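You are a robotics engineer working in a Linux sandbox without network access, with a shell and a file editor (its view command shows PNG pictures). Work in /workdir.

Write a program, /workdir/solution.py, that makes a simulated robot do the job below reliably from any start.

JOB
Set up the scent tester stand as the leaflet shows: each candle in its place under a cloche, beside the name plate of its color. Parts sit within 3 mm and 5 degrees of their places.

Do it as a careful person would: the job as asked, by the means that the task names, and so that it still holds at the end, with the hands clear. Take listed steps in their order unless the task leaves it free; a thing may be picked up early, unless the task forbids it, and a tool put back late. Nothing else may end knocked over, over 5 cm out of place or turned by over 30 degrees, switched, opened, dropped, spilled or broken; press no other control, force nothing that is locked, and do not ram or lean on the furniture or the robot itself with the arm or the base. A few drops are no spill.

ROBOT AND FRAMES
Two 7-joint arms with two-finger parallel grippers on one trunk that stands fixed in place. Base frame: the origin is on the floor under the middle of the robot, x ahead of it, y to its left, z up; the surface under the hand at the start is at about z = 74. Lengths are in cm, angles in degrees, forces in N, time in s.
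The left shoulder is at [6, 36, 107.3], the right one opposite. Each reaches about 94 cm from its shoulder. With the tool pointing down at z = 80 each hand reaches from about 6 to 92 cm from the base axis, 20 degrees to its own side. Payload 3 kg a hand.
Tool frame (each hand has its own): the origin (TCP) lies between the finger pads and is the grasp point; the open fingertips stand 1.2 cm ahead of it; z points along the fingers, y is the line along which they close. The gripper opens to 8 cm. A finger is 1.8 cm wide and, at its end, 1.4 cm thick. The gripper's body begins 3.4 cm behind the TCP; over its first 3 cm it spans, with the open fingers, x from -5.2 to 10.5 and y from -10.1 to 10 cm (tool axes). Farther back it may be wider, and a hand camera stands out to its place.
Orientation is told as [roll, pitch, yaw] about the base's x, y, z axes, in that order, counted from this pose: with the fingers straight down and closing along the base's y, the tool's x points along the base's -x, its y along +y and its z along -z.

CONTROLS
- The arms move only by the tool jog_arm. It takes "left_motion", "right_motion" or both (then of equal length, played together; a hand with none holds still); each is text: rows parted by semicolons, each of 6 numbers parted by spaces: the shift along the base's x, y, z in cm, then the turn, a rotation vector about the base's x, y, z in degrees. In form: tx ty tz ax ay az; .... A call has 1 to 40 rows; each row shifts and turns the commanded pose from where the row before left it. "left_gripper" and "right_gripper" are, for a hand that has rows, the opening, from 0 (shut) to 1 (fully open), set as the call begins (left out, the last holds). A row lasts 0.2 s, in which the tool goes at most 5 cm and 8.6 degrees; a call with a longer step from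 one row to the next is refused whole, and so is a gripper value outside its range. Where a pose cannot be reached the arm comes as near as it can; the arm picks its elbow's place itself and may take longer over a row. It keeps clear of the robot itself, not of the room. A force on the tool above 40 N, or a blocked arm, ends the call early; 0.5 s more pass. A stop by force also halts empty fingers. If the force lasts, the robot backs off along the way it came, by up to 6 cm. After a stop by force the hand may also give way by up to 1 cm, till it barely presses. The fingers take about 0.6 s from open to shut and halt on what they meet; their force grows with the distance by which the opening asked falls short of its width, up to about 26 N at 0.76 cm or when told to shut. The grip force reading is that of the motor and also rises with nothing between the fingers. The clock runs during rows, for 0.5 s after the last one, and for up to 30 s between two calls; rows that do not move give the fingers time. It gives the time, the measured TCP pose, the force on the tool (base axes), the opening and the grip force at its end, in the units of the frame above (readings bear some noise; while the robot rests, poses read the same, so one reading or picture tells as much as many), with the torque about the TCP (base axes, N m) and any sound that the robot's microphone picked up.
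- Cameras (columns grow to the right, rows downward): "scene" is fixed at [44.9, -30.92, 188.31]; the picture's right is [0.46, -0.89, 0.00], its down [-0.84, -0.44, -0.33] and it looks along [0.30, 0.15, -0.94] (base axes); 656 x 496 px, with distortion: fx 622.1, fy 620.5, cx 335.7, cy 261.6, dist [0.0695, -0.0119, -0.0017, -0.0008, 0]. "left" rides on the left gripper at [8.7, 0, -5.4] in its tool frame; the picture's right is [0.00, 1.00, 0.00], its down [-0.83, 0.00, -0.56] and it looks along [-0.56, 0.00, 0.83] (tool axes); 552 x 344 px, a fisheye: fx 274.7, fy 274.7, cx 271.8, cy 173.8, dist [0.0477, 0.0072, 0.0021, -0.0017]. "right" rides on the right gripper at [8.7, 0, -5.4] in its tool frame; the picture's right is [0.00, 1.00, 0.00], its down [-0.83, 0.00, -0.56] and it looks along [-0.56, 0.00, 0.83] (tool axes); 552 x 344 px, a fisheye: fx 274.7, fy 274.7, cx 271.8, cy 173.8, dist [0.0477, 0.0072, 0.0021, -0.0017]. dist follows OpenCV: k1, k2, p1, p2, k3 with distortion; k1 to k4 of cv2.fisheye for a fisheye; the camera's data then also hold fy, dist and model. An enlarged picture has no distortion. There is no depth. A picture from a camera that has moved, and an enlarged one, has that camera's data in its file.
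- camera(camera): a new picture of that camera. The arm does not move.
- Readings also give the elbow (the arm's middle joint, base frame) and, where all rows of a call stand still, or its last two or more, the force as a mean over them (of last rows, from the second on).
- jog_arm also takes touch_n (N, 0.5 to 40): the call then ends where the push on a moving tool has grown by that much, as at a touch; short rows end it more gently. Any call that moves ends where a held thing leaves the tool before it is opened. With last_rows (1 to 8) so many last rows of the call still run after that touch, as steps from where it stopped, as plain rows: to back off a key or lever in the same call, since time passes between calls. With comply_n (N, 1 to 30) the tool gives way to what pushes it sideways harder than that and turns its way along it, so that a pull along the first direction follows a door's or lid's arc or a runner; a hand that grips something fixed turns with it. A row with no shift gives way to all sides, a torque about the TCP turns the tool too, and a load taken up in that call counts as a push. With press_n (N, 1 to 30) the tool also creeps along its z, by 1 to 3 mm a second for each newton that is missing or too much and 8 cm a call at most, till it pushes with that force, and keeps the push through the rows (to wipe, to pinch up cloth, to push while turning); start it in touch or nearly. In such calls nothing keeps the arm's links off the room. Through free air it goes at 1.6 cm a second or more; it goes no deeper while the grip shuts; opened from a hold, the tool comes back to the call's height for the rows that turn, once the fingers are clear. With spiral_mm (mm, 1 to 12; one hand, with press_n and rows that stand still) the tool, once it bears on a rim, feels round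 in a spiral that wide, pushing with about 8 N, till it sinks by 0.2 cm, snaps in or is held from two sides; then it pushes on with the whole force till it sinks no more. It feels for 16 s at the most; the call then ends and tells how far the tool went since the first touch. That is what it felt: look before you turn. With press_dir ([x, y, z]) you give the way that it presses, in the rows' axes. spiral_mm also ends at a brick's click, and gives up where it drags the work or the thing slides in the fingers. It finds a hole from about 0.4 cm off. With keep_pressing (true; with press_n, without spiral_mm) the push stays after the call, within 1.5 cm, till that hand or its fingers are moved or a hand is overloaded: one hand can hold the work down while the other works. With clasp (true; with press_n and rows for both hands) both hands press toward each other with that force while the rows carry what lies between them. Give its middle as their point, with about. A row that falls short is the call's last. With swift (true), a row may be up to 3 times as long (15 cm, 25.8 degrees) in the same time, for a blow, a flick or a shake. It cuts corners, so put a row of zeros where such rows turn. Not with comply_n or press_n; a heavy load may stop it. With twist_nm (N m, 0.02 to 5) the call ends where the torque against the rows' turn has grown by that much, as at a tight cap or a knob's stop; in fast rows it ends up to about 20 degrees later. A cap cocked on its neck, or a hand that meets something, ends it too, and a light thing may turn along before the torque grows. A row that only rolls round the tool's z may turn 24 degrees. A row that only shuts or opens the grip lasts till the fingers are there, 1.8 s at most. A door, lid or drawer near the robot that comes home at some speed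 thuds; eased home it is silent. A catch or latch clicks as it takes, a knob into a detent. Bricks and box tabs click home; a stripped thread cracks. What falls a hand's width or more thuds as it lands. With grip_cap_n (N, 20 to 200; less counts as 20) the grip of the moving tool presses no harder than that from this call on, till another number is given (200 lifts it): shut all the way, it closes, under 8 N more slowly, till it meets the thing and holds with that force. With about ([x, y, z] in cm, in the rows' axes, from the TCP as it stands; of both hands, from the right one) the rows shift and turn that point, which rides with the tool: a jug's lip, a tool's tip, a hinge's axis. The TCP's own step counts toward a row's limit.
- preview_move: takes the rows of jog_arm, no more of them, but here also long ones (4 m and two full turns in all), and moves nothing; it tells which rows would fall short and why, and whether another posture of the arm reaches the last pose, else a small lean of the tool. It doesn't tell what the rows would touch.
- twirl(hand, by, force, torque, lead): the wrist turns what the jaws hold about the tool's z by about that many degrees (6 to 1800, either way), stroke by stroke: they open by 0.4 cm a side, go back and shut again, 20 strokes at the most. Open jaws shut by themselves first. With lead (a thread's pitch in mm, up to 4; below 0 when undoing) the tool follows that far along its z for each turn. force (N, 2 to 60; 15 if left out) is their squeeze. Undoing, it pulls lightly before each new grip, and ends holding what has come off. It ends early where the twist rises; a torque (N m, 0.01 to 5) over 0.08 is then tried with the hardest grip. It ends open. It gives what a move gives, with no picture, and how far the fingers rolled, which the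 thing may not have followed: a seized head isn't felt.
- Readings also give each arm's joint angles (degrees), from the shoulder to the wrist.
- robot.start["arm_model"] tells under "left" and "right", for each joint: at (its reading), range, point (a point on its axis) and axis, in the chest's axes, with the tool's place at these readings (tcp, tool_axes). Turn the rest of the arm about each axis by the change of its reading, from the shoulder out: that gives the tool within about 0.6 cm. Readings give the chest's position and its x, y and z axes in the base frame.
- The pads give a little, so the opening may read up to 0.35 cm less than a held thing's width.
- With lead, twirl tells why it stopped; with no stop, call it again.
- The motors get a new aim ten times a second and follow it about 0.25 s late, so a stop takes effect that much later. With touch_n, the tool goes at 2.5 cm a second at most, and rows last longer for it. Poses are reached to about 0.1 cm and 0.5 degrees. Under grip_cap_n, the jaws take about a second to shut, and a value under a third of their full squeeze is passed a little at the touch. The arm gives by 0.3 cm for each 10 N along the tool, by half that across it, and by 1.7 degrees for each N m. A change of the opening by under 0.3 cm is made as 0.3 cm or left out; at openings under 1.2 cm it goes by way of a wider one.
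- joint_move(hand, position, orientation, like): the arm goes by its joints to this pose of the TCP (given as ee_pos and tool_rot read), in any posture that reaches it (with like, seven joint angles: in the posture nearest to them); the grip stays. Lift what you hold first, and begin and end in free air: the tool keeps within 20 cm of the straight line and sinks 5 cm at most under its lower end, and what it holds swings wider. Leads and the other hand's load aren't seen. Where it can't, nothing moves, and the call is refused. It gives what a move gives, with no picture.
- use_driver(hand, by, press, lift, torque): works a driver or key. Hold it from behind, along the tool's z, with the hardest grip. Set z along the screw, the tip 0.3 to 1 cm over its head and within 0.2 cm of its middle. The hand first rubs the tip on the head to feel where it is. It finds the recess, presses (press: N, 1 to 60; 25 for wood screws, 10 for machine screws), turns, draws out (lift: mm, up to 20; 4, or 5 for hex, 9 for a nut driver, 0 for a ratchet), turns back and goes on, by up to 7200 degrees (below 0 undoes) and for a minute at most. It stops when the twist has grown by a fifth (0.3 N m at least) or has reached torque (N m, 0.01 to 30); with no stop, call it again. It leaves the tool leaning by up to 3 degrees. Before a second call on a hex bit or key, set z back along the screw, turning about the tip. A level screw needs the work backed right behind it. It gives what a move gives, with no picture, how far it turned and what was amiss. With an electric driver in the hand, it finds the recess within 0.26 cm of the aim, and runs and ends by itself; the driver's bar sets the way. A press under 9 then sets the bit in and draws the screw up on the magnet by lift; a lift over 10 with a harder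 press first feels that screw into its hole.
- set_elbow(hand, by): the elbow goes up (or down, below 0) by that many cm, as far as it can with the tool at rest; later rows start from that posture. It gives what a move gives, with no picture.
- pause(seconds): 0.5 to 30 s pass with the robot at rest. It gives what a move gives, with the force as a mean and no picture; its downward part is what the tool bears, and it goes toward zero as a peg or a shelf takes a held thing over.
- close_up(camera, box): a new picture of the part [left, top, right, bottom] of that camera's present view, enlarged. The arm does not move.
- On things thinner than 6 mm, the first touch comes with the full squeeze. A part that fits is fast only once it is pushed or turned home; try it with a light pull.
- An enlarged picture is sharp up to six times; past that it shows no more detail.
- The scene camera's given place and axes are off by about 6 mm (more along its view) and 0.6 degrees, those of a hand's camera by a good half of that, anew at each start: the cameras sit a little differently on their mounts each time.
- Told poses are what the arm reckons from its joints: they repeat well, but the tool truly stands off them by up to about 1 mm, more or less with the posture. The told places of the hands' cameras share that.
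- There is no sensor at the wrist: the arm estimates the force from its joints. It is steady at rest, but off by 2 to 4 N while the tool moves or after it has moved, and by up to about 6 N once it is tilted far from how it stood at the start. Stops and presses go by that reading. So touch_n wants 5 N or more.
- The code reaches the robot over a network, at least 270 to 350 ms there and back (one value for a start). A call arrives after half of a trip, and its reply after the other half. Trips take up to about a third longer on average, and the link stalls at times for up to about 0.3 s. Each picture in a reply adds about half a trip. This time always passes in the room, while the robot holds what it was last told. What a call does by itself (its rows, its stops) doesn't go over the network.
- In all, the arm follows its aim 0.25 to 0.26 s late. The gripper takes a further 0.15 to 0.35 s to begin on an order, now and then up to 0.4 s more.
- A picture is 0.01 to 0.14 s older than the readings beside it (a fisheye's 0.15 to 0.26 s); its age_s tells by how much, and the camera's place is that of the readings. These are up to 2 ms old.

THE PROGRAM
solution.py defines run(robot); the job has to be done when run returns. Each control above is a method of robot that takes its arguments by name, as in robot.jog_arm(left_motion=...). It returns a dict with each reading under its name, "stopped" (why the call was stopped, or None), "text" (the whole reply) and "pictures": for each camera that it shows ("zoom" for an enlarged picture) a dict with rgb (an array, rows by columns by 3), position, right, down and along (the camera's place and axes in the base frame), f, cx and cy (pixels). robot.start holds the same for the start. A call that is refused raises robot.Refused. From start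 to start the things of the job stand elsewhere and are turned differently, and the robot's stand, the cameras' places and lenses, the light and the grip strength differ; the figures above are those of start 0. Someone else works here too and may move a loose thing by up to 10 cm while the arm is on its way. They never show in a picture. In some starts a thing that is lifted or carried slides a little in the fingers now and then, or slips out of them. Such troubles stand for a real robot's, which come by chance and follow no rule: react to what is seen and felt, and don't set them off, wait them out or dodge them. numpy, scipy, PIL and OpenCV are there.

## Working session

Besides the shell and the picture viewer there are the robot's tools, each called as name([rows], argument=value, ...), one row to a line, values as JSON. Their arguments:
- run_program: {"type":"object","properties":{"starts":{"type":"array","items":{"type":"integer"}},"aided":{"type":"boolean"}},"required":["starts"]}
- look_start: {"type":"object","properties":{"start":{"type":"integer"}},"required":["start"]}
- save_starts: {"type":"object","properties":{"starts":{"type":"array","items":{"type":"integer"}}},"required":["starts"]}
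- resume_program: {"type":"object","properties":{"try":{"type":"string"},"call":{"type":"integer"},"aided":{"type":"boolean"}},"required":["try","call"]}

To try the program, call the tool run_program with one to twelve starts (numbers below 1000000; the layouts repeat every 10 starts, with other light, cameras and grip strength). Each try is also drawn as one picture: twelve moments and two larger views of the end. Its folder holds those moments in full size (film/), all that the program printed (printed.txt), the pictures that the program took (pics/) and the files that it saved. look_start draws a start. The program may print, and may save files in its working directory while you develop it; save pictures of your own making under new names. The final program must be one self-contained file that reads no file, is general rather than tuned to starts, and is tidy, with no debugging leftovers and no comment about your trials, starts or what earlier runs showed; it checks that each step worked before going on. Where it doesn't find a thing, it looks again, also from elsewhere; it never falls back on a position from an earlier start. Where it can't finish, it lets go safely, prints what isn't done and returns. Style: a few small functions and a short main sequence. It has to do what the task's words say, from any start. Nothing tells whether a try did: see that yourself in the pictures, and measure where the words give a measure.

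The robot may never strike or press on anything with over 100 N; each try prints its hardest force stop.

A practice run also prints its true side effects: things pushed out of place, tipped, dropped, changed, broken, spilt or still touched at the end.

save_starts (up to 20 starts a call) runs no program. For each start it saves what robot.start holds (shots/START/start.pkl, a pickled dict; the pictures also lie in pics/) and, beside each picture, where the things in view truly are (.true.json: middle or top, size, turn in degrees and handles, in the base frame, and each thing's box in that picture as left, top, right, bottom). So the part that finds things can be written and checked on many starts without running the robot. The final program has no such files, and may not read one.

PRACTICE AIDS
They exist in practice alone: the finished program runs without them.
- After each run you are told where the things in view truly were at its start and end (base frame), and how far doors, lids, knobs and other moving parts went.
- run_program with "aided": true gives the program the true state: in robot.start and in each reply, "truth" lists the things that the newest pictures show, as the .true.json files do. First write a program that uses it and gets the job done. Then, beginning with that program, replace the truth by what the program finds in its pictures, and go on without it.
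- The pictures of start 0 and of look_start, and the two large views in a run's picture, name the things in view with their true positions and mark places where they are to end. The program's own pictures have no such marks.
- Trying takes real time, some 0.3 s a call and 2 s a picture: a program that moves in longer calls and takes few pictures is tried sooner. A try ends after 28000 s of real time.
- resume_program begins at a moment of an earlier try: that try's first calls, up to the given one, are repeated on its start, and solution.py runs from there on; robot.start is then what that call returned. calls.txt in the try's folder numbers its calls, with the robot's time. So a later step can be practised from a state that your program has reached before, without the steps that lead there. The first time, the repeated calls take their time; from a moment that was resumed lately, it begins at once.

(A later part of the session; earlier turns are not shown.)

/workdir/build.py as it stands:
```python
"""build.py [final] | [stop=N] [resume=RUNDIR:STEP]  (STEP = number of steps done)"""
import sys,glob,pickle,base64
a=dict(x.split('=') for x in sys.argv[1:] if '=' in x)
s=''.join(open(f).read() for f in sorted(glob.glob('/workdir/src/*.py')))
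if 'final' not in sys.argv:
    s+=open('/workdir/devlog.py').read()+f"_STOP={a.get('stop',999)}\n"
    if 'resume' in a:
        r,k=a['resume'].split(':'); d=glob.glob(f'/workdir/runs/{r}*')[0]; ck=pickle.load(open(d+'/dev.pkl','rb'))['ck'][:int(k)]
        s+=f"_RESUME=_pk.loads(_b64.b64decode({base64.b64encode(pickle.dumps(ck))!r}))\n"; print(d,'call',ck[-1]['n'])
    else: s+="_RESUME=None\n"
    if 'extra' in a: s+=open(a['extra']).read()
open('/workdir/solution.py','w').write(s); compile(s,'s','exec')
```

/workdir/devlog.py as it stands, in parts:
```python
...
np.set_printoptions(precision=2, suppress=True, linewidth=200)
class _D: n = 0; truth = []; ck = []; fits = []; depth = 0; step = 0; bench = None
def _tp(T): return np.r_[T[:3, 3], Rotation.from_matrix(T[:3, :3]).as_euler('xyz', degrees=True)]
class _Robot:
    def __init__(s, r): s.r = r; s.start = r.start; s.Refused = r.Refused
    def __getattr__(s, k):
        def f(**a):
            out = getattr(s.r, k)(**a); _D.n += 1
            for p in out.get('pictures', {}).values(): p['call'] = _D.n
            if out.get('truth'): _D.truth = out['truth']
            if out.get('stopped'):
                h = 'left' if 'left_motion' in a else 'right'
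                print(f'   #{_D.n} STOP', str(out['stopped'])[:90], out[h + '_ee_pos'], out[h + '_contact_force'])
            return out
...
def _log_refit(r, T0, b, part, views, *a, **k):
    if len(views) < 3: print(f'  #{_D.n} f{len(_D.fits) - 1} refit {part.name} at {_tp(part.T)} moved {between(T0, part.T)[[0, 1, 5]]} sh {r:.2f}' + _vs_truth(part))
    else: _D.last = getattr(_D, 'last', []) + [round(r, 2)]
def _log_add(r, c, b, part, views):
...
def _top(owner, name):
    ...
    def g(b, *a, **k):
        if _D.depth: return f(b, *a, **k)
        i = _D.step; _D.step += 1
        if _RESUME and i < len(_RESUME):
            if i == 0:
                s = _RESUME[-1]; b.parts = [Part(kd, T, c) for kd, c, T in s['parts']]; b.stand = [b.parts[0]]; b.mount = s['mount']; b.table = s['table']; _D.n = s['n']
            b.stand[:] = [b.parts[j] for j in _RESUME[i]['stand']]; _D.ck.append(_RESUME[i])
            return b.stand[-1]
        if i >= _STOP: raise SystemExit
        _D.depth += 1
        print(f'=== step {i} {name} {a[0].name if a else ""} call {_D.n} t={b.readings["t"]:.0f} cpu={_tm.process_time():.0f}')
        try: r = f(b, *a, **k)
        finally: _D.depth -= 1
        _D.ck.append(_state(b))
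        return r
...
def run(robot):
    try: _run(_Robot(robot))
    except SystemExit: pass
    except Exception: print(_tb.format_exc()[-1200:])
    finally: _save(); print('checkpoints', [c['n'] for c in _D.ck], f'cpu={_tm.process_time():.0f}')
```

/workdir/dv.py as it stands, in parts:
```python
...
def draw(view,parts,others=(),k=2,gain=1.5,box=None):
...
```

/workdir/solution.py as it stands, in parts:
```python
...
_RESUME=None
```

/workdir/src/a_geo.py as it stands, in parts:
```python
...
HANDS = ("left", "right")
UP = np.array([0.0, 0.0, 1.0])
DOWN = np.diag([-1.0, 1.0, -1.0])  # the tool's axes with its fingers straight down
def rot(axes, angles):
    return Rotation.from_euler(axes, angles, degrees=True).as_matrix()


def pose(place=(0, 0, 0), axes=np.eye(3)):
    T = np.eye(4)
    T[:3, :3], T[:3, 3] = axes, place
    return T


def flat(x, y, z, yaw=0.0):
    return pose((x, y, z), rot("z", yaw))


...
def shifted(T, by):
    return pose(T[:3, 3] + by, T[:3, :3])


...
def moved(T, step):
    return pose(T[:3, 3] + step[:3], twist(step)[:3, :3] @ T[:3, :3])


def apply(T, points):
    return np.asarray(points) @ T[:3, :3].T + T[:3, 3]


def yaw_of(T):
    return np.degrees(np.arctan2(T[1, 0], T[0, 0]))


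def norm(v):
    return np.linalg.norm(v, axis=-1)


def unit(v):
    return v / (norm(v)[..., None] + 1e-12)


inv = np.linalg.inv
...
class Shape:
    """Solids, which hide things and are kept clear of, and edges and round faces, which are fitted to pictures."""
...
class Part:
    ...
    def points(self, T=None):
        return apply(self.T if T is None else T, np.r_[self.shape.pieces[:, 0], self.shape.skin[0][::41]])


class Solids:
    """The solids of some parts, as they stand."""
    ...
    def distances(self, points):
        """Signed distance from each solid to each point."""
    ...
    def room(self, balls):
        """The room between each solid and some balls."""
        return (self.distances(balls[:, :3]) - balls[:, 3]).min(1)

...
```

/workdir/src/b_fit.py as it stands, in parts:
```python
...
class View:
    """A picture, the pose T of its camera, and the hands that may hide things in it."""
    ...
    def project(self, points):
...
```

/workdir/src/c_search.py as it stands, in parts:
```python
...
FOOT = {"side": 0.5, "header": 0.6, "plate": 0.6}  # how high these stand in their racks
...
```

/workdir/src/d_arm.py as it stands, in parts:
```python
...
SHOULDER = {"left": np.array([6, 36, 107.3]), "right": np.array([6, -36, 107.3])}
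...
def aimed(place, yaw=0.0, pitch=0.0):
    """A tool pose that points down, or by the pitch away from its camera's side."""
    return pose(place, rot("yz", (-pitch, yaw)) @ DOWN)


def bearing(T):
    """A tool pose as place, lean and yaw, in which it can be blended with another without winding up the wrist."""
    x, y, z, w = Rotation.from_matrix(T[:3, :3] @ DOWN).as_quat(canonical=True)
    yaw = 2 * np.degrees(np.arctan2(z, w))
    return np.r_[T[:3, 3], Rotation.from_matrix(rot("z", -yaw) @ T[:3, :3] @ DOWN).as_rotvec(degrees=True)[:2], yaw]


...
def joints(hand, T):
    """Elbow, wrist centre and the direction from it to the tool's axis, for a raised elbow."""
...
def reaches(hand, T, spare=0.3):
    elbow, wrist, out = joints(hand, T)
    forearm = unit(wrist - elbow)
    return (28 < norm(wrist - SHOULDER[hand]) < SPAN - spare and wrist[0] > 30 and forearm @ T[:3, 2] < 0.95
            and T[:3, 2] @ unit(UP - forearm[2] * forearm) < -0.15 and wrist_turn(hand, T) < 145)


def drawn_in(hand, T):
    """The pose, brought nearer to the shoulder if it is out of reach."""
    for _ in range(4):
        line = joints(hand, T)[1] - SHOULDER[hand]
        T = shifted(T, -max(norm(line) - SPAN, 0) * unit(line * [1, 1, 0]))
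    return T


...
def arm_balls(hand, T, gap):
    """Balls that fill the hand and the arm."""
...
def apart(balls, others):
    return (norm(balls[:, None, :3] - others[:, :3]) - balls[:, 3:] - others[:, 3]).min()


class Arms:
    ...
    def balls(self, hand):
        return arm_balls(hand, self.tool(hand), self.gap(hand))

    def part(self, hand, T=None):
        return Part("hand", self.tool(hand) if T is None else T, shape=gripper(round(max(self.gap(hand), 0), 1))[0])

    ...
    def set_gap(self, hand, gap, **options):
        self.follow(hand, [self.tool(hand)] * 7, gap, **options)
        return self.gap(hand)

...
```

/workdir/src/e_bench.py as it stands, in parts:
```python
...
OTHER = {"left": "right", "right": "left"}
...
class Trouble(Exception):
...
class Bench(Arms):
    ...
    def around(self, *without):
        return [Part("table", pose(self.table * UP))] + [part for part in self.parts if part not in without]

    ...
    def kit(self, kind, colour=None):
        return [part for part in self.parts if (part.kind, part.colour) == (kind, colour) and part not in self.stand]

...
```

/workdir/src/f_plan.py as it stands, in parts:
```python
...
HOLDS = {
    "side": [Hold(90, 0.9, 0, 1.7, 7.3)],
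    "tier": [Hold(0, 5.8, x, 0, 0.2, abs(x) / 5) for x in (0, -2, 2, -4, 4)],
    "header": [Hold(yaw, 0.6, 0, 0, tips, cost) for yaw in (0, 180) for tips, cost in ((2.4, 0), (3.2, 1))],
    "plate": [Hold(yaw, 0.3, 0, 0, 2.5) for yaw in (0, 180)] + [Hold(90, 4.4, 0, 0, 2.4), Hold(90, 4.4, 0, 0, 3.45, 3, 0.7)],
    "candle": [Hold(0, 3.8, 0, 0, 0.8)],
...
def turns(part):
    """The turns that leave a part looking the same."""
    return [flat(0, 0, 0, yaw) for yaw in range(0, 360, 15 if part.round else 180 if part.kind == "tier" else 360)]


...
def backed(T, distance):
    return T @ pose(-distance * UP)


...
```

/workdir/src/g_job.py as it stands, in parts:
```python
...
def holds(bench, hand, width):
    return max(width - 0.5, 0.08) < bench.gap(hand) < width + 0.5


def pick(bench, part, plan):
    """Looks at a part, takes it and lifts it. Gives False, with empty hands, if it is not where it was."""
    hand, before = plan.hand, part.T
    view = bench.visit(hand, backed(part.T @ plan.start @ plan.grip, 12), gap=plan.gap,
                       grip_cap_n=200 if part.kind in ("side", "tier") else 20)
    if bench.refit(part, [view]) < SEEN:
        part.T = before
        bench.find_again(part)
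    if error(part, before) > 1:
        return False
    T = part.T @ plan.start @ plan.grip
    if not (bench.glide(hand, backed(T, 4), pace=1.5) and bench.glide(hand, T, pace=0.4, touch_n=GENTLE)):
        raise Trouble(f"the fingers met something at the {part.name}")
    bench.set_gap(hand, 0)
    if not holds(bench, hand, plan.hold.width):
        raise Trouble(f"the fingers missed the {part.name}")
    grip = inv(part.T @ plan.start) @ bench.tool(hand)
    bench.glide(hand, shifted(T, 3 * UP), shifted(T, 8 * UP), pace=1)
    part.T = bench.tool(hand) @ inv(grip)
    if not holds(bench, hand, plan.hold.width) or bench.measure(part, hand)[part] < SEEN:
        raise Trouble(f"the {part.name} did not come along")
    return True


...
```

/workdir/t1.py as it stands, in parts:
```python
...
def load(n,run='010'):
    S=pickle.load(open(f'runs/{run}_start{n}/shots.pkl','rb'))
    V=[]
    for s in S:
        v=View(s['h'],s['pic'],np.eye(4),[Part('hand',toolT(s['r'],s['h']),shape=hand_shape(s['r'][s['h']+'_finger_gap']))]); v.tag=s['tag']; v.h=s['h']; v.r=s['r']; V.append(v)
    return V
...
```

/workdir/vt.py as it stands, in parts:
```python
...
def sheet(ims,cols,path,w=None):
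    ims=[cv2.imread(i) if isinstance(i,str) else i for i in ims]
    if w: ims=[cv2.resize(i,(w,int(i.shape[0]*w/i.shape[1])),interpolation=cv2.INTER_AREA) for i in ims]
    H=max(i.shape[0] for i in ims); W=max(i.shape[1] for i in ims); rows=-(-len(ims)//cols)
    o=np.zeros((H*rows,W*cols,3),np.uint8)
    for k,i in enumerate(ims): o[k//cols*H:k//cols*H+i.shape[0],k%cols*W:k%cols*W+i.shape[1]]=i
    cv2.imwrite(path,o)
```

```bash
cd /workdir
python - <<'EOF'
s=open('devlog.py').read()
s=s.replace("class _D:","_print = print; _LOG = open('log.txt', 'w', buffering=1)\ndef print(*a):\n    _print(*a, file=_LOG)\n    if _D.loud and not str(a[0]).startswith((' ', 'add', 'plan', '===', 'table')): _print(*a)\nclass _D: loud = True;")
s=s.replace("[round(r, 2)]","[round(float(r), 2)]")
open('devlog.py','w').write(s)
EOF
cat > mock.py <<'EOF'
"""kinematic mock: python mock.py LAYOUT"""
import sys,glob,pickle,time,os
n=int(sys.argv[1]); os.makedirs(f'/tmp/mock{n}',exist_ok=True); os.chdir(f'/tmp/mock{n}')
for f in sorted(glob.glob('/workdir/src/*.py')): exec(compile(open(f).read(),f,'exec'),globals())
start=pickle.load(open(f'/workdir/shots/{n}/start.pkl','rb'))
ck=pickle.load(open(f'/workdir/runs/013_start10{n}/dev.pkl','rb'))['ck'][0]
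class Fake:
    Refused=ValueError
    def __init__(s):
        s.start=start; s.r={k:v for k,v in start.items()}; s.T={h:pose(start[h+'_ee_pos'],rot('xyz',start[h+'_tool_rot'])@DOWN) for h in HANDS}; s.b=None
    def jog_arm(s,**a):
        h='left' if 'left_motion' in a else 'right'; b=s.b; worst=(9,None); wa=9
        if h+'_gripper' in a: s.r[h+'_finger_gap']=max(a[h+'_gripper']*8,getattr(s,'width',0) if a[h+'_gripper']==0 else 0)
        others=[p for p in b.around() if p is not getattr(s,'held',None)]; S=Solids(others); own=[p for p in others for _ in p.shape.solids]
        ob=b.balls(OTHER[h])[::3]
        for row in a[h+'_motion'].split(';'):
            d=np.array(row.split(),float); assert norm(d[:3])<=5 and norm(d[3:])<=8.6,d
            s.T[h]=moved(s.T[h],d); s.r['t']+=.2
            if norm(d)>.3:
                B=arm_balls(h,s.T[h],s.r[h+'_finger_gap']); r=S.room(B); wa=min(wa,apart(B[::3],ob))
                if r.min()<worst[0]: worst=(r.min(),own[r.argmin()].name,s.T[h][:3,3].round(1))
                if not reaches(h,s.T[h],-.1): print('  !unreach',h,bearing(s.T[h]))
        if worst[0]<0: print('  !near',h,worst)
        if wa<1: print('  !arms',h,round(wa,1),s.T[h][:3,3])
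        s.r[h+'_ee_pos']=s.T[h][:3,3]; s.r[h+'_tool_rot']=Rotation.from_matrix(s.T[h][:3,:3]@DOWN).as_euler('xyz',degrees=True); s.r['stopped']=None
        return dict(s.r)
F=Fake()
def survey(b):
    b.parts=[Part(k,T,c) for k,c,T in ck['parts']]; b.stand=[b.parts[0]]; b.table=ck['table']; F.b=b
    for p in b.parts: p.T=flat(*p.T[:2,3],b.table+FOOT.get(p.kind,0),yaw_of(p.T))
    b.kit('header')[0].T[0,3]=90.9
Bench.survey=survey
Bench.look=lambda *a,**k:None
Bench.refit=lambda *a,**k:1
Bench.measure=lambda b,part,hand,supports=(),*a,**k:dict.fromkeys([part,*supports],1)
_pick=pick
def pick(b,part,plan):
    F.held=part; F.width=plan.hold.width; return _pick(b,part,plan)
exec(open('/workdir/devlog.py').read()); _STOP=99; _RESUME=None; _D.verbose=False
Bench.refit=lambda *a,**k:1
Bench.measure=lambda b,part,hand,supports=(),*a,**k:dict.fromkeys([part,*supports],1)
run(F)
EOF
export OMP_NUM_THREADS=1 OPENBLAS_NUM_THREADS=1; time timeout 500 python mock.py 0; cut -c1-200 /tmp/mock0/log.txt | head -60
```

```text
Not finished: there is no way to move the side.
checkpoints [0, 9, 20, 33] cpu=6
=== step 0 survey  call 0 t=0 cpu=0
=== step 1 slide_base base call 0 t=0 cpu=0
  !near right (np.float64(-0.3999621217046098), 'base', array([ 62.5, -13.4,  76.2]))
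=== step 2 put_aside header call 9 t=20 cpu=1
plan header ->[ 77.   -63.91  73.79] None 0.1s
plan header ->[ 74.   -63.91  73.79] None 0.1s
plan header ->[ 77.   -65.91  73.79] None 0.1s
plan header ->[ 74.   -65.91  73.79] None 0.1s
plan header ->[ 77.   -67.91  73.79] right cost 3.40 (0.0, 0.6, 0.0, 0.0, 3.2, 1.0, 0.0) tool0 [ 90.4  -13.85  78.65  32.    -0.   -89.99] tool1 [ 77.   -67.91  78.19   0.     0.     0.  ] 0.2s
=== step 3 install side call 20 t=57 cpu=3
plan side ->[69.   -1.91 74.39] right cost 3.64 (90.0, 0.9, 0.0, 1.7, 7.3, 0.0, 0.0) tool0 [ 77.05 -49.28  83.06   0.   -25.    -0.14] tool1 [ 70.7   -1.91  83.16   0.   -25.     0.  ] 0.1s
=== step 4 install side call 33 t=96 cpu=3
plan side ->[ 69.   -25.91  74.39] None 0.0s
plan side ->[ 74.   -61.91  73.79] right cost 2.41 (90.0, 0.9, 0.0, 1.7, 7.3, 0.0, 0.0) tool0 [ 77.12 -55.75  83.08  -0.   -30.     0.01] tool1 [ 75.7  -61.91  82.58  -0.   -30.     0.  ] 0.1s
plan side ->[ 69.   -25.91  74.39] None 0.0s
plan side ->[ 68.   -61.91  73.79] right cost 3.64 (90.0, 0.9, 0.0, 1.7, 7.3, 0.0, 0.0) tool0 [ 77.12 -55.75  83.06   0.   -25.     0.01] tool1 [ 69.7  -61.91  82.56   0.   -25.     0.  ] 0.1s
plan side ->[ 69.   -25.91  74.39] None 0.0s
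plan side ->[ 59.   -57.91  73.79] right cost 2.74 (90.0, 0.9, 0.0, 1.7, 7.3, 0.0, 0.0) tool0 [ 77.12 -55.75  83.08  -0.   -30.     0.01] tool1 [ 59.   -56.21  82.58   0.   -30.    90.  ] 0.1s
plan side ->[ 69.   -25.91  74.39] None 0.0s
plan side ->[ 59.   -61.91  73.79] right cost 2.56 (90.0, 0.9, 0.0, 1.7, 7.3, 0.0, 0.0) tool0 [ 77.12 -55.75  83.08  -0.   -30.     0.01] tool1 [ 59.   -63.61  82.58  -0.   -30.   -90.  ] 0.1s
plan side ->[ 69.   -25.91  74.39] None 0.0s
plan side ->[ 59.   -59.91  73.79] right cost 2.57 (90.0, 0.9, 0.0, 1.7, 7.3, 0.0, 0.0) tool0 [ 77.12 -55.75  83.08  -0.   -30.     0.01] tool1 [ 59.   -61.61  82.58  -0.   -30.   -90.  ] 0.1s
plan side ->[ 69.   -25.91  74.39] None 0.0s
plan side ->[ 59.   -61.91  73.79] right cost 2.75 (90.0, 0.9, 0.0, 1.7, 7.3, 0.0, 0.0) tool0 [ 77.12 -55.75  83.08  -0.   -30.     0.01] tool1 [ 59.   -60.21  82.58   0.   -30.    90.  ] 0.1s
plan side ->[ 69.   -25.91  74.39] None 0.0s
plan side ->[ 59.   -65.91  73.79] right cost 2.55 (90.0, 0.9, 0.0, 1.7, 7.3, 0.0, 0.0) tool0 [ 77.12 -55.75  83.08  -0.   -30.     0.01] tool1 [ 59.   -67.61  82.58  -0.   -30.   -90.  ] 0.1s
plan side ->[ 69.   -25.91  74.39] None 0.0s
plan side ->[ 74.   -43.91  73.79] right cost 3.58 (90.0, 0.9, 0.0, 1.7, 7.3, 0.0, 0.0) tool0 [ 77.12 -55.75  83.06   0.   -25.     0.01] tool1 [ 75.7  -43.91  82.56   0.   -25.     0.  ] 0.1s
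plan side ->[ 69.   -25.91  74.39] None 0.0s
plan side ->[ 59.   -55.91  73.79] right cost 2.59 (90.0, 0.9, 0.0, 1.7, 7.3, 0.0, 0.0) tool0 [ 77.12 -55.75  83.08  -0.   -30.     0.01] tool1 [ 59.   -57.61  82.58  -0.   -30.   -90.  ] 0.1s
plan side ->[ 69.   -25.91  74.39] None 0.0s
plan side ->[ 71.   -71.91  73.79] right cost 2.44 (90.0, 0.9, 0.0, 1.7, 7.3, 0.0, 0.0) tool0 [ 77.12 -55.75  83.08  -0.   -30.     0.01] tool1 [ 72.7  -71.91  82.58  -0.   -30.     0.  ] 0.1s
plan side ->[ 69.   -25.91  74.39] None 0.0s
plan side ->[ 65.   -71.91  73.79] right cost 2.45 (90.0, 0.9, 0.0, 1.7, 7.3, 0.0, 0.0) tool0 [ 77.12 -55.75  83.08  -0.   -30.     0.01] tool1 [ 66.7  -71.91  82.58  -0.   -30.     0.  ] 0.1s
plan side ->[ 69.   -25.91  74.39] None 0.0s
plan side ->[ 71.   -43.91  73.79] None 0.0s
plan side ->[59.   36.09 73.79] None 0.1s
plan side ->[59.   28.09 73.79] right cost 2.48 (90.0, 0.9, 0.0, 1.7, 7.3, 0.0, 0.0) tool0 [ 77.12 -55.75  83.08  -0.   -30.     0.01] tool1 [ 59.    29.79  82.58   0.   -30.    90.  ] 0.2s
plan side ->[ 69.   -25.91  74.39] None 0.0s
plan side ->[59.   32.09 73.79] None 0.1s
plan side ->[62.   38.09 73.79] None 0.1s
plan side ->[59.   26.09 73.79] None 0.1s
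plan side ->[62.   36.09 73.79] None 0.1s
plan side ->[68.   28.09 73.79] None 0.0s
plan side ->[65.   38.09 73.79] None 0.1s
Not finished: there is no way to move the side.
checkpoints [0, 9, 20, 33] cpu=6
real	0m5.868s
user	0m5.782s
sys	0m0.054s
```

```bash
cd /workdir; cat >> mock.py <<'EOF'
def why(part,T,hands=HANDS,holds=None,pitches=(0,10,-10,18,-18,25,-25,30,35),without=()):
    b=F.b; others=b.around(part,*without)+[Part(part.kind,T)]; S=Solids(others); own=[p for p in others for _ in p.shape.solids]
    for hand,hold,pitch in product(hands,holds or HOLDS[part.kind],pitches):
        height = hold.tips + 1.2 * np.cos(np.radians(pitch)) + 0.9 * abs(np.sin(np.radians(pitch)))
        grip, gap = aimed((hold.x, hold.y, height), hold.yaw, pitch), max(hold.width + 0.8, 2); res=[]
        for turn in turns(part):
            P0=T@turn@grip
            if not reaches(hand,P0,.1): continue
            w=[]
            for i,P in enumerate([P0, *(backed(P0, d) for d in (2, 6, 12)), shifted(P0, 4 * UP), shifted(P0, 10 * UP), shifted(backed(P0, 12), 6 * UP)]):
                B=arm_balls(hand,drawn_in(hand,P),gap); D=S.distances(B[:,:3])-B[:,3]; k,j=np.unravel_index(D.argmin(),D.shape)
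                w.append((round(float(D.min()),2),own[k].name,i,apply(inv(P),B[j,:3]).round(1).tolist(),round(float(bearing(P0)[5]))))
            res.append(min(w))
        if res: _print(hand,hold.yaw,hold.tips,pitch,max(res))
if len(sys.argv)>2: b=F.b; base=b.stand[0]; exec(sys.argv[2])
EOF
export OMP_NUM_THREADS=1 OPENBLAS_NUM_THREADS=1; python mock.py 0 "why(b.kit('side')[0],base.T@pose(GROOVE))"
```

```text
Not finished: there is no way to move the side.
checkpoints [0, 9, 20, 33] cpu=6
right 90 7.3 0 (-1.35, 'side', 0, [-4.4, 0.0, -7.1], 0)
right 90 7.3 10 (-0.96, 'side', 0, [-4.4, 0.0, -5.0], 0)
right 90 7.3 -10 (-1.35, 'side', 0, [-4.4, 0.0, -7.1], 0)
right 90 7.3 18 (-0.14, 'side', 0, [-4.4, 0.0, -5.0], 0)
right 90 7.3 -18 (-1.62, 'side', 0, [0.0, 0.0, -13.0], 0)
right 90 7.3 -25 (-2.15, 'side', 0, [0.0, 0.0, -13.0], 0)
```

```bash
cd /workdir; python -c "
from dv import *
st=pickle.load(open('shots/8/start.pkl','rb')); m=st['arm_model']['right']
print(m if not isinstance(m,dict) else {k:v for k,v in m.items()})
for p in (18,25,30,35,40):
  for x,y in ((70.7,-25.9),(70.7,-31),(70.7,-21),(70.7,-7)):
    T=aimed((x,y,83.1),0,p); e,w,o=joints('right',T); f=unit(w-e); print(p,y,round(norm(w-SHOULDER['right']),1),round(np.degrees(np.arccos(f@T[:3,2])),1),round(T[:3, 2] @ unit(UP - f[2] * f),2))
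"
```

```text
{'at': [1.54, -21.01, 4.82, 147.83, 2.16, 53.1, 4.77], 'range': [[-164.0, 164.0], [-99.0, 99.0], [-164.0, 164.0], [6.0, 174.0], [-164.0, 164.0], [-33.0, 179.0], [-209.0, 119.0]], 'point': [[6.0, -36.0, 0.0], [6.0, -36.0, 0.0], [-5.33, -36.3, 29.5], [2.33, -35.41, 32.45], [37.85, -32.15, 16.0], [37.85, -32.15, 16.0], [46.62, -31.42, 5.31]], 'axis': [[0.0, 0.0, 1.0], [-0.0269, 0.9996, 0.0], [-0.3584, -0.0096, 0.9335], [-0.1052, 0.994, -0.0301], [0.7973, 0.0662, -0.5999], [-0.0827, 0.9966, 0.0], [0.0007, 0.0001, -1.0]], 'slides': [False, False, False, False, False, False, False], 'tcp': [46.63, -31.42, -4.69], 'tool_axes': [[-1.0, 0.0005, -0.0007], [0.0005, 1.0, 0.0001], [0.0007, 0.0001, -1.0]]}
18 -25.9 51.3 24.8 -0.42
18 -31 50.7 23.8 -0.4
18 -21 52.3 26.4 -0.44
18 -7 57.1 34.0 -0.54
25 -25.9 49.8 14.4 -0.24
25 -31 49.1 12.9 -0.22
25 -21 50.8 16.5 -0.27
25 -7 55.7 25.5 -0.39
30 -25.9 48.8 7.6 -0.11
30 -31 48.2 5.7 -0.09
30 -21 49.9 10.2 -0.14
30 -7 55.0 20.5 -0.28
35 -25.9 48.2 6.6 0.03
35 -31 47.5 4.6 0.05
35 -21 49.1 8.1 -0.0
35 -7 54.4 16.8 -0.17
40 -25.9 47.6 10.8 0.16
40 -31 47.0 10.9 0.18
40 -21 48.6 10.8 0.12
40 -7 54.0 15.3 -0.07
```

```bash
cd /workdir; sed -i 's/"side": \[Hold(90, 0.9, 0, 1.7, 7.3)\],/"side": [Hold(90, 0.9, 0, y, 7, (1.7 - y) \/ 2) for y in (1.7, 0.3)],/' src/f_plan.py
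cat > mk.sh <<'EOF'
export OMP_NUM_THREADS=1 OPENBLAS_NUM_THREADS=1
printf '%s\n' "$@" | xargs -P2 -I{} sh -c 'timeout 280 python /workdir/mock.py {} > /tmp/mock{}.out 2>&1'
for n in "$@"; do echo "--- $n: $(grep -v checkpoints /tmp/mock$n.out | tail -3) $(grep -o 'cpu=.*' /tmp/mock$n.out)"; done
EOF
sh mk.sh 0; grep -v None /tmp/mock0/log.txt | cut -c1-190 | head -60
```

```text
--- 0: The stand is set up. cpu=46
=== step 0 survey  call 0 t=0 cpu=0
=== step 1 slide_base base call 0 t=0 cpu=0
  !near right (np.float64(-0.3999621217046098), 'base', array([ 62.5, -13.4,  76.2]))
=== step 2 put_aside header call 9 t=20 cpu=1
plan header ->[ 77.   -67.91  73.79] right cost 3.40 (0.0, 0.6, 0.0, 0.0, 3.2, 1.0, 0.0) tool0 [ 90.4  -13.85  78.65  32.    -0.   -89.99] tool1 [ 77.   -67.91  78.19   0.     0.     0.  ] 0
=== step 3 install side call 20 t=57 cpu=2
plan side ->[69.   -1.91 74.39] right cost 2.88 (90.0, 0.9, 0.0, 0.3, 7.0, 0.7, 0.0) tool0 [ 75.65 -49.28  82.71  -0.   -18.    -0.14] tool1 [ 69.3   -1.91  82.81  -0.   -18.     0.  ] 0.4s
=== step 4 install side call 33 t=96 cpu=3
plan side ->[ 69.   -25.91  74.39] right cost 2.84 (90.0, 0.9, 0.0, 0.3, 7.0, 0.7, 0.0) tool0 [ 75.72 -55.75  82.71  -0.   -18.     0.01] tool1 [ 69.3  -25.91  82.81  -0.   -18.     0.  ] 0.
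=== step 5 install tier call 47 t=142 cpu=4
plan tier ->[ 64.   -13.91  78.39] left cost 2.87 (0.0, 5.8, -2.0, 0.0, 0.2, 0.4, 0.0) tool0 [76.21 20.46 75.19  0.    0.   -4.56] tool1 [ 64.   -11.91  79.79   0.     0.   -90.  ] 2.1s
=== step 6 install tier call 61 t=186 cpu=7
plan tier ->[ 70.72 -13.91  83.19] left cost 2.58 (0.0, 5.8, 0.0, 0.0, 0.2, 0.0, 0.0) tool0 [ 82.95  33.86  75.33  -0.   -10.    -5.2 ] tool1 [ 70.72 -13.91  84.73  -0.   -10.   -90.  ] 1.8s
=== step 7 install header call 75 t=231 cpu=9
plan header ->[ 75.6  -13.91  89.09] right cost 0.94 (0.0, 0.6, 0.0, 0.0, 2.4, 0.0, 0.0) tool0 [ 77.   -67.91  77.39   0.     0.     0.  ] tool1 [ 75.6  -13.91  92.69   0.     0.   -90.  ] 0
=== step 8 install green plate call 90 t=280 cpu=10
plan green plate ->[ 64.   -16.71  78.79] left cost 3.49 (90.0, 4.4, 0.0, 0.0, 2.4, 0.0, 0.0) tool0 [ 84.29   5.25  78.21  -0.   -18.    -0.69] tool1 [ 64.   -16.71  82.61  -0.   -18.     0.
=== step 9 install purple plate call 103 t=321 cpu=11
plan purple plate ->[ 64.   -11.11  78.79] left cost 2.03 (0.0, 0.3, 0.0, 0.0, 2.5, 0.0, 0.0) tool0 [ 79.54   5.68  78.23   0.   -10.   -89.8 ] tool1 [ 64.   -11.11  82.63  -0.   -10.   -90.
=== step 10 install pink plate call 116 t=363 cpu=13
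plan pink plate ->[ 70.72 -16.71  83.59] left cost 1.86 (90.0, 4.4, 0.0, 0.0, 2.4, 0.0, 0.0) tool0 [ 84.7   12.23  78.21  -0.   -18.    -0.57] tool1 [ 70.72 -16.71  87.41  -0.   -18.     0. 
=== step 11 install yellow plate call 129 t=406 cpu=14
plan yellow plate ->[ 70.72 -11.11  83.59] left cost 5.73 (90.0, 4.4, 0.0, 0.0, 3.45, 3.0, 0.7) tool0 [ 79.57  12.41  79.26  -0.   -18.    -0.79] tool1 [ 70.72 -11.11  88.46  -0.   -18.     
=== step 12 install green candle call 142 t=444 cpu=14
plan green candle ->[ 64.   -22.21  79.19] right cost 3.79 (0.0, 3.8, 0.0, 0.0, 0.8, 0.0, 0.0) tool0 [ 61.31  12.09  76.01   0.   -18.    45.07] tool1 [ 64.   -22.21  81.41  -0.   -18.    30
=== step 13 install purple candle call 156 t=486 cpu=17
plan purple candle ->[64.   -5.61 79.19] left cost 4.36 (0.0, 3.8, 0.0, 0.0, 0.8, 0.0, 0.0) tool0 [  75.13    8.91   76.01   -0.    -18.   -150.23] tool1 [ 64.    -5.61  81.41   0.   -18.   
=== step 14 install pink candle call 170 t=526 cpu=19
plan pink candle ->[ 70.72 -22.21  83.99] right cost 4.67 (0.0, 3.8, 0.0, 0.0, 0.8, 0.0, 0.0) tool0 [ 60.66   4.49  76.06   0.   -25.   -45.  ] tool1 [ 70.72 -22.21  86.26  -0.   -25.    30.
=== step 15 install yellow candle call 183 t=568 cpu=21
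plan yellow candle ->[70.72 -5.61 83.99] left cost 4.16 (0.0, 3.8, 0.0, 0.0, 0.8, 0.0, 0.0) tool0 [ 66.71   4.89  76.08   0.   -30.   -60.27] tool1 [ 70.72  -5.61  86.28   0.   -30.   -30.  
=== step 16 install cloche call 196 t=603 cpu=23
plan cloche ->[ 64.   -22.21  79.59] right cost 3.92 (0.0, 1.54, 0.0, 0.0, 5.05, 0.0, 0.0) tool0 [ 71.65 -33.37  80.18  -0.    10.   -59.3 ] tool1 [ 64.   -22.21  85.98  -0.    10.    15.  ]
=== step 17 install cloche call 210 t=651 cpu=27
plan cloche ->[64.   -5.61 79.59] right cost 3.76 (0.0, 1.54, 0.0, 0.0, 5.05, 0.0, 0.0) tool0 [ 62.04 -33.49  80.18   0.   -10.    14.03] tool1 [ 64.    -5.61  85.98  -0.   -10.    30.  ] 5.
=== step 18 install cloche call 223 t=693 cpu=34
plan cloche ->[ 70.72 -22.21  84.39] right cost 3.77 (0.0, 1.54, 0.0, 0.0, 5.05, 0.0, 0.0) tool0 [ 80.94 -37.66  80.18  -0.   -10.   -15.79] tool1 [ 70.72 -22.21  90.78   0.   -10.    15.  ]
=== step 19 install cloche call 236 t=737 cpu=38
plan cloche ->[70.72 -5.61 84.39] right cost 3.77 (0.0, 1.54, 0.0, 0.0, 5.05, 0.0, 0.0) tool0 [ 58.46 -42.01  80.18  -0.   -10.     0.04] tool1 [ 70.72  -5.61  90.78   0.   -10.    15.  ] 5.
=== step 20 install cup call 249 t=782 cpu=44
plan cup ->[ 58.2  -13.91  74.79] right cost 2.87 (0.0, 3.6, 0.0, 0.0, 1.2, 0.0, 0.0) tool0 [ 88.15 -40.38  76.33  -0.   -10.     0.38] tool1 [ 58.2  -13.91  77.33  -0.   -10.     0.  ] 1.3s
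The stand is set up.
checkpoints [0, 9, 20, 33, 47, 61, 75, 90, 103, 116, 129, 142, 156, 170, 183, 196, 210, 223, 236, 249, 263] cpu=46
```

```bash
cd /workdir; python build.py; sh mk.sh 1 2 3 4 5 6 7 8 9; grep -c '!' /tmp/mock?/log.txt; grep -h '!' /tmp/mock?/log.txt | grep -v "'base', array(\[ *[56]" | cut -c1-120 | head -30
```

```text
--- 1: The stand is set up. cpu=63
--- 2: The stand is set up. cpu=57
--- 3: The stand is set up. cpu=53
--- 4: Not finished: there is no way to move the pink plate. cpu=27
--- 5: The stand is set up. cpu=56
--- 6: The stand is set up. cpu=65
--- 7: Not finished: there is no way to move the green plate. cpu=21
--- 8: Not finished: there is no way to move the green plate. cpu=29
--- 9: The stand is set up. cpu=57
/tmp/mock0/log.txt:1
/tmp/mock1/log.txt:1
/tmp/mock2/log.txt:1
/tmp/mock3/log.txt:1
/tmp/mock4/log.txt:1
/tmp/mock5/log.txt:1
/tmp/mock6/log.txt:1
/tmp/mock7/log.txt:1
/tmp/mock8/log.txt:4
/tmp/mock9/log.txt:1
  !near right (np.float64(-0.39998363629064787), 'base', array([70.5, -9.1, 76.3]))
```

run_program(starts=[100], aided=true)

```text
start 100: the program ran to its end; ended at 174 s after 52 calls; force stops 0; side effects: none; picture: runs/014_start100/film.png
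truly, at the start (base frame, cm): walnut stand base middle [71.8, -13.9, 74.8], turned -93.0 degrees; stepped side middle [75.4, -49.3, 83.5], turned -90.0 degrees; stepped side middle [75.4, -55.7, 83.5], turned -90.0 degrees; tester tier middle [78.2, 20.3, 74.6], turned -4.0 degrees; tester tier middle [82.9, 33.9, 74.6], turned 175.0 degrees; header board middle [90.9, -14.0, 76.9], turned -90.0 degrees; purple tester candle middle [75.0, 9.0, 75.2], turned -95.0 degrees; glass cloche middle [62.0, -33.4, 77.2], turned -96.0 degrees; purple name plate middle [79.3, 5.5, 76.6], turned -90.0 degrees; green tester candle middle [61.3, 12.2, 75.2], turned -40.0 degrees; glass cloche middle [58.4, -42.0, 77.2], turned -83.0 degrees; green name plate middle [84.5, 5.5, 76.6], turned -90.0 degrees; yellow tester candle middle [66.7, 4.9, 75.2], turned 14.0 degrees; glass cloche middle [80.8, -37.5, 77.2], turned -81.0 degrees; yellow name plate middle [79.3, 12.1, 76.6], turned -90.0 degrees; pink tester candle middle [60.7, 4.5, 75.2], turned 89.0 degrees
truly, at the end (base frame, cm): walnut stand base middle [66.7, -14.0, 74.8], turned -91.0 degrees; stepped side middle [75.4, -49.3, 83.5], turned -90.0 degrees; stepped side middle [75.4, -55.7, 83.5], turned -90.0 degrees; tester tier middle [78.2, 20.3, 74.6], turned -4.0 degrees; tester tier middle [82.9, 33.9, 74.6], turned 175.0 degrees; header board middle [93.4, -14.8, 75.7], turned -87.0 degrees; purple tester candle middle [75.0, 9.0, 75.2], turned -95.0 degrees; glass cloche middle [62.0, -33.4, 77.2], turned -96.0 degrees; purple name plate middle [79.3, 5.5, 76.6], turned -90.0 degrees; green tester candle middle [61.3, 12.2, 75.2], turned -40.0 degrees; glass cloche middle [58.4, -42.0, 77.2], turned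 -83.0 degrees; green name plate middle [84.5, 5.5, 76.6], turned -90.0 degrees; yellow tester candle middle [66.7, 4.9, 75.2], turned 14.0 degrees; glass cloche middle [80.8, -37.5, 77.2], turned -81.0 degrees; yellow name plate middle [79.3, 12.1, 76.6], turned -90.0 degrees; pink tester candle middle [60.7, 4.5, 75.2], turned 89.0 degrees
Not finished: the fingers missed the header.
Traceback (most recent call last):
  File "solution.py", line 1119, in run
    try: _run(_Robot(robot))
         ~~~~^^^^^^^^^^^^^^^
  File "solution.py", line 1028, in run
    bench.go_home(hand)
    ~~~~~~~~~~~~~^^^^^^
  File "solution.py", line 628, in go_home
    self.travel(hand, HOME[hand])
    ~~~~~~~~~~~^^^^^^^^^^^^^^^^^^
  File "solution.py", line 624, in travel
    raise Trouble(f"the {hand} hand was held up on its way")
<run_path>.Trouble: the right hand was held up on its way

checkpoints [35, 46] cpu=98
```

```bash
cd /workdir; grep -v '^add' runs/014_start100/log.txt | grep -v None| cut -c1-220 | head -20; sed -n '36,60p' runs/014_start100/calls.txt | tr '\n' ';'
cat > fv.py <<'EOF'
"""fv.py RUN fitindex... : draws fits (after); library: loadfit(run,i)"""
from dv import *
def rundir(r): return sorted(glob.glob(f'/workdir/runs/{r}*'))[0]
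_C={}
def dev(r):
    if r not in _C: _C[r]=pickle.load(open(rundir(r)+'/dev.pkl','rb'))
    return _C[r]
def unl(p): return Part(p[0],p[2].copy(),p[1],Shape(p[3]) if p[3] is not None else None)
def loadfit(r,i,after=True):
    f=dev(r)['fits'][i]; V=[]
    for k,(h,lens,T,scr) in enumerate(f['views']):
        fn=glob.glob(f"{rundir(r)}/pics/{lens['call']:03d}_*.png"); fn=[x for x in fn if 'scene' not in x][0]
        v=View(h,dict(lens,rgb=cv2.imread(fn)[:,:,::-1].copy()),screens=[unl(p) for p in scr]); v.T=(f['vafter'][k] if after else T).copy(); V.append(v)
    P=[unl(p) for p in f['parts']]
    if after:
        for p,T in zip(P,f['after']): p.T=T.copy()
    fr=[([P[j] if t=='p' else V[j] for t,j in x[0]],*x[1:]) for x in f['freedoms']]
    return fr,P,V,[unl(p) for p in f['others']],f['reach']
def crop(v,P,O,size=520,margin=25,gain=1.4):
    px=v.project(P[0].points()); H,W=v.image.shape[:2]
    lo=np.clip(px.min(0)-margin,0,[W-40,H-40]).astype(int); hi=np.clip(px.max(0)+margin,lo+40,[W,H]).astype(int)
    k=max(1,int(size*1.0/max(hi-lo)+.5)); im=draw(v,P,O,k,gain,[*lo,*hi]); s=size/max(im.shape[:2])
    im=cv2.resize(im,None,fx=s,fy=s,interpolation=cv2.INTER_AREA); out=np.zeros((size,size,3),np.uint8); out[:im.shape[0],:im.shape[1]]=im[:size,:size]; return out
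if __name__=='__main__':
    ims=[]
    for i in sys.argv[2:]:
        fr,P,V,O,_=loadfit(sys.argv[1],int(i))
        ims+=[crop(v,P,O) for v in V]
    vt.sheet(ims,min(len(ims),3 if len(ims)!=4 else 2),'/workdir/tmp/a.png')
EOF
```

```text
=== step 0 survey  call 0 t=0 cpu=0
table 73.83 [array([-0.3 ,  0.04, -0.55, -0.04,  0.37, -0.04]), array([ 0.35,  0.1 , -0.49, -0.02,  0.12, -0.21])]
=== step 1 slide_base base call 35 t=84 cpu=96
  #38 f41 refit base at [ 71.81 -13.94  73.82  -0.23  -0.08 -93.04] moved [ 0.04 -0.05 -0.02] sh 0.79 dT=[ 0.01 -0.04 -0.18] dyaw=-0.0 tilt=0
  #46 f42 refit base at [ 66.6  -14.08  73.83  -0.03   0.   -90.74] moved [-0.1  -0.1  -0.04] sh 0.76 dT=[-0.1  -0.08 -0.17] dyaw=0.3 tilt=0
      err 0.51 [-0.2  -0.19  0.    0.    0.03 -0.74]
=== step 2 put_aside header call 46 t=154 cpu=97
plan header ->[ 77.   -68.08  73.83] right cost 3.08 (0.0, 0.6, 0.0, 0.0, 3.2, 1.0, 0.0) tool0 [ 90.01 -13.89  78.68  30.74  -0.2  -90.11] tool1 [ 77.   -68.08  78.23   0.     0.     0.  ] 0.4s
  #48 f43 refit header at [ 90.88 -13.95  74.43   0.76  -0.17 -90.11] moved [ 0.35 -0.04  0.05] sh 0.79 dT=[-0.05  0.06 -0.18] dyaw=-0.1 tilt=0
      err 0.36 [ 0.35 -0.04  0.01  0.01 -0.02  0.05]
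Not finished: the fingers missed the header.
   #52 STOP stopped in row 4 (right hand): the held thing left the tool; the commanded pose is now the [90.4, -13.99, 87.0] [-1.1, -0.7, -0.2]
Traceback (most recent call last):
  File "solution.py", line 1119, in run
    try: _run(_Robot(robot))
         ~~~~^^^^^^^^^^^^^^^
  File "solution.py", line 1028, in run
    bench.go_home(hand)
    ~~~~~~~~~~~~~^^^^^^
  File "solution.py", line 628, in go_home
36 120.6 s jog_arm;37 127.0 s jog_arm;38 127.3 s camera;39 129.7 s jog_arm;40 135.5 s jog_arm;41 142.5 s jog_arm;42 145.5 s jog_arm;43 148.1 s jog_arm;44 150.3 s jog_arm;45 153.9 s jog_arm;46 154.2 s camera;47 162.1 s jog_arm;48 162.3 s camera;49 165.1 s jog_arm;50 169.3 s jog_arm;51 172.5 s jog_arm;52 174.1 s jog_arm;
```

```bash
cd /workdir; python - <<'EOF'
s=open('src/g_job.py').read()
s=s.replace('''    bench.set_gap(hand, 0)
    if not holds(bench, hand, plan.hold.width):
        raise Trouble(f"the fingers missed''','''    if bench.set_gap(hand, 0) < max(plan.hold.width - 0.5, 0.08):
        raise Trouble(f"the fingers missed''')
open('src/g_job.py','w').write(s)
s=open('devlog.py').read()
s=s.replace("""            if out.get('stopped'):""","""            if k == 'jog_arm' and _D.verbose:
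                h = 'left' if 'left_motion' in a else 'right'
                if a.get('touch_n') or a.get(h + '_gripper') == 0: print(f'    #{_D.n} jog {h[0]}', out[h + '_ee_pos'], 'F', out[h + '_contact_force'], 'gap', out[h + '_finger_gap'], out[h + '_gripper_force'])
            if out.get('stopped'):""")
s=s.replace("print(_tb.format_exc()[-1200:])","print(_tb.format_exc()[-700:])")
open('devlog.py','w').write(s)
EOF
python build.py resume=014:2
```

```text
/workdir/runs/014_start100 call 46
```

resume_program(try="014_start100", call=46, aided=true)

```text
start 100: the program ran to its end; ended at 154 s after 0 calls; force stops 0; side effects: none; picture: runs/015_start100/film.png
truly, at the start (base frame, cm): walnut stand base middle [71.8, -13.9, 74.8], turned -93.0 degrees; stepped side middle [75.4, -49.3, 83.5], turned -90.0 degrees; stepped side middle [75.4, -55.7, 83.5], turned -90.0 degrees; tester tier middle [78.2, 20.3, 74.6], turned -4.0 degrees; tester tier middle [82.9, 33.9, 74.6], turned 175.0 degrees; header board middle [90.9, -14.0, 76.9], turned -90.0 degrees; purple tester candle middle [75.0, 9.0, 75.2], turned -95.0 degrees; glass cloche middle [62.0, -33.4, 77.2], turned -96.0 degrees; purple name plate middle [79.3, 5.5, 76.6], turned -90.0 degrees; green tester candle middle [61.3, 12.2, 75.2], turned -40.0 degrees; glass cloche middle [58.4, -42.0, 77.2], turned -83.0 degrees; green name plate middle [84.5, 5.5, 76.6], turned -90.0 degrees; yellow tester candle middle [66.7, 4.9, 75.2], turned 14.0 degrees; glass cloche middle [80.8, -37.5, 77.2], turned -81.0 degrees; yellow name plate middle [79.3, 12.1, 76.6], turned -90.0 degrees; pink tester candle middle [60.7, 4.5, 75.2], turned 89.0 degrees
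truly, at the end (base frame, cm): walnut stand base middle [66.7, -14.0, 74.8], turned -91.0 degrees; stepped side middle [75.4, -49.3, 83.5], turned -90.0 degrees; stepped side middle [75.4, -55.7, 83.5], turned -90.0 degrees; tester tier middle [78.2, 20.3, 74.6], turned -4.0 degrees; tester tier middle [82.9, 33.9, 74.6], turned 175.0 degrees; header board middle [90.9, -14.0, 76.9], turned -90.0 degrees; purple tester candle middle [75.0, 9.0, 75.2], turned -95.0 degrees; glass cloche middle [62.0, -33.4, 77.2], turned -96.0 degrees; purple name plate middle [79.3, 5.5, 76.6], turned -90.0 degrees; green tester candle middle [61.3, 12.2, 75.2], turned -40.0 degrees; glass cloche middle [58.4, -42.0, 77.2], turned -83.0 degrees; green name plate middle [84.5, 5.5, 76.6], turned -90.0 degrees; yellow tester candle middle [66.7, 4.9, 75.2], turned 14.0 degrees; glass cloche middle [80.8, -37.5, 77.2], turned -81.0 degrees; yellow name plate middle [79.3, 12.1, 76.6], turned -90.0 degrees; pink tester candle middle [60.7, 4.5, 75.2], turned 89.0 degrees
Traceback (most recent call last):
  File "solution.py", line 1121, in run
    try: _run(_Robot(robot))
         ~~~~^^^^^^^^^^^^^^^
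  File "solution.py", line 1020, in run
    bench = Bench(robot)
  File "solution.py", line 606, in __init__
    super().__init__(robot)
    ~~~~~~~~~~~~~~~~^^^^^^^
  File "solution.py", line 522, in __init__
    self.lens = {hand: View(hand, robot.start["pictures"][hand]) for hand in HANDS}
                                  ~~~~~~~~~~~~~~~~~~~~~~~^^^^^^
KeyError: 'left'

checkpoints [] cpu=0
```

```bash
cd /workdir; python - <<'EOF'
s=open('devlog.py').read()
s=s.replace("""    def __init__(s, r): s.r = r; s.start = r.start; s.Refused = r.Refused
""","""    def __init__(s, r):
        s.r = r; s.start = r.start; s.Refused = r.Refused
        if _RESUME:
            _D.n = _RESUME[-1]['n']; a, b = s.camera(camera='left'), s.camera(camera='right')
            s.start = {**r.start, **b, 'pictures': {**a['pictures'], **b['pictures']}}
""").replace("; _D.n = s['n']","")
open('devlog.py','w').write(s)
EOF
python build.py resume=014:2
```

```text
/workdir/runs/014_start100 call 46
```

resume_program(try="014_start100", call=46, aided=true)

```text
start 100: the program ran to its end; ended at 183 s after 9 calls; force stops 0; side effects: none; picture: runs/016_start100/film.png
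truly, at the start (base frame, cm): walnut stand base middle [71.8, -13.9, 74.8], turned -93.0 degrees; stepped side middle [75.4, -49.3, 83.5], turned -90.0 degrees; stepped side middle [75.4, -55.7, 83.5], turned -90.0 degrees; tester tier middle [78.2, 20.3, 74.6], turned -4.0 degrees; tester tier middle [82.9, 33.9, 74.6], turned 175.0 degrees; header board middle [90.9, -14.0, 76.9], turned -90.0 degrees; purple tester candle middle [75.0, 9.0, 75.2], turned -95.0 degrees; glass cloche middle [62.0, -33.4, 77.2], turned -96.0 degrees; purple name plate middle [79.3, 5.5, 76.6], turned -90.0 degrees; green tester candle middle [61.3, 12.2, 75.2], turned -40.0 degrees; glass cloche middle [58.4, -42.0, 77.2], turned -83.0 degrees; green name plate middle [84.5, 5.5, 76.6], turned -90.0 degrees; yellow tester candle middle [66.7, 4.9, 75.2], turned 14.0 degrees; glass cloche middle [80.8, -37.5, 77.2], turned -81.0 degrees; yellow name plate middle [79.3, 12.1, 76.6], turned -90.0 degrees; pink tester candle middle [60.7, 4.5, 75.2], turned 89.0 degrees
truly, at the end (base frame, cm): walnut stand base middle [66.7, -14.0, 74.8], turned -91.0 degrees; stepped side middle [75.4, -49.3, 83.5], turned -90.0 degrees; stepped side middle [75.4, -55.7, 83.5], turned -90.0 degrees; tester tier middle [78.2, 20.3, 74.6], turned -4.0 degrees; tester tier middle [82.9, 33.9, 74.6], turned 175.0 degrees; header board middle [93.2, -14.6, 75.7], turned -91.0 degrees; purple tester candle middle [75.0, 9.0, 75.2], turned -95.0 degrees; glass cloche middle [62.0, -33.4, 77.2], turned -96.0 degrees; purple name plate middle [79.3, 5.5, 76.6], turned -90.0 degrees; green tester candle middle [61.3, 12.2, 75.2], turned -40.0 degrees; glass cloche middle [58.4, -42.0, 77.2], turned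 -83.0 degrees; green name plate middle [84.5, 5.5, 76.6], turned -90.0 degrees; yellow tester candle middle [66.7, 4.9, 75.2], turned 14.0 degrees; glass cloche middle [80.8, -37.5, 77.2], turned -81.0 degrees; yellow name plate middle [79.3, 12.1, 76.6], turned -90.0 degrees; pink tester candle middle [60.7, 4.5, 75.2], turned 89.0 degrees
Not finished: the header did not come along.
checkpoints [35, 46] cpu=1
```

```bash
cd /workdir; cat > lg.sh <<'EOF'
d=$(ls -d /workdir/runs/$1* | head -1); grep -v '^add' $d/log.txt | grep -v 'None [0-9.]*s$' | sed -e 's/  */ /g' -e 's/\[ /[/g' -e 's/ \]/]/g' | cut -c1-210
EOF
sh lg.sh 016 | head -70
```

```text
=== step 2 put_aside header call 48 t=154 cpu=0
plan header ->[77. -68.08 73.83] right cost 3.08 (0.0, 0.6, 0.0, 0.0, 3.2, 1.0, 0.0) tool0 [90.01 -13.89 78.68 30.74 -0.2 -90.11] tool1 [77. -68.08 78.23 0. 0. 0.] 0.3s
 #50 f0 refit header at [90.91 -13.98 74.42 0.74 -0.18 -90.14] moved [0.37 -0.07 0.02] sh 0.78 dT=[-0.02 0.03 -0.18] dyaw=-0.1 tilt=0
 err 0.38 [0.37 -0.07 0.01 0.01 -0. 0.02]
 #52 jog r [90.46, -13.97, 78.66] F [-0.1, 0.5, 1.7] gap 3.0 0.1
 #53 jog r [90.24, -13.94, 78.74] F [-4.7, 0.3, 2.4] gap 1.14 18.1
 #54 STOP stopped in row 6 (right hand): the held thing left the tool; the commanded pose is now the [90.47, -13.99, 81.7] [-0.4, 0.2, -0.7]
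Not finished: the header did not come along.
checkpoints [35, 46] cpu=1
```

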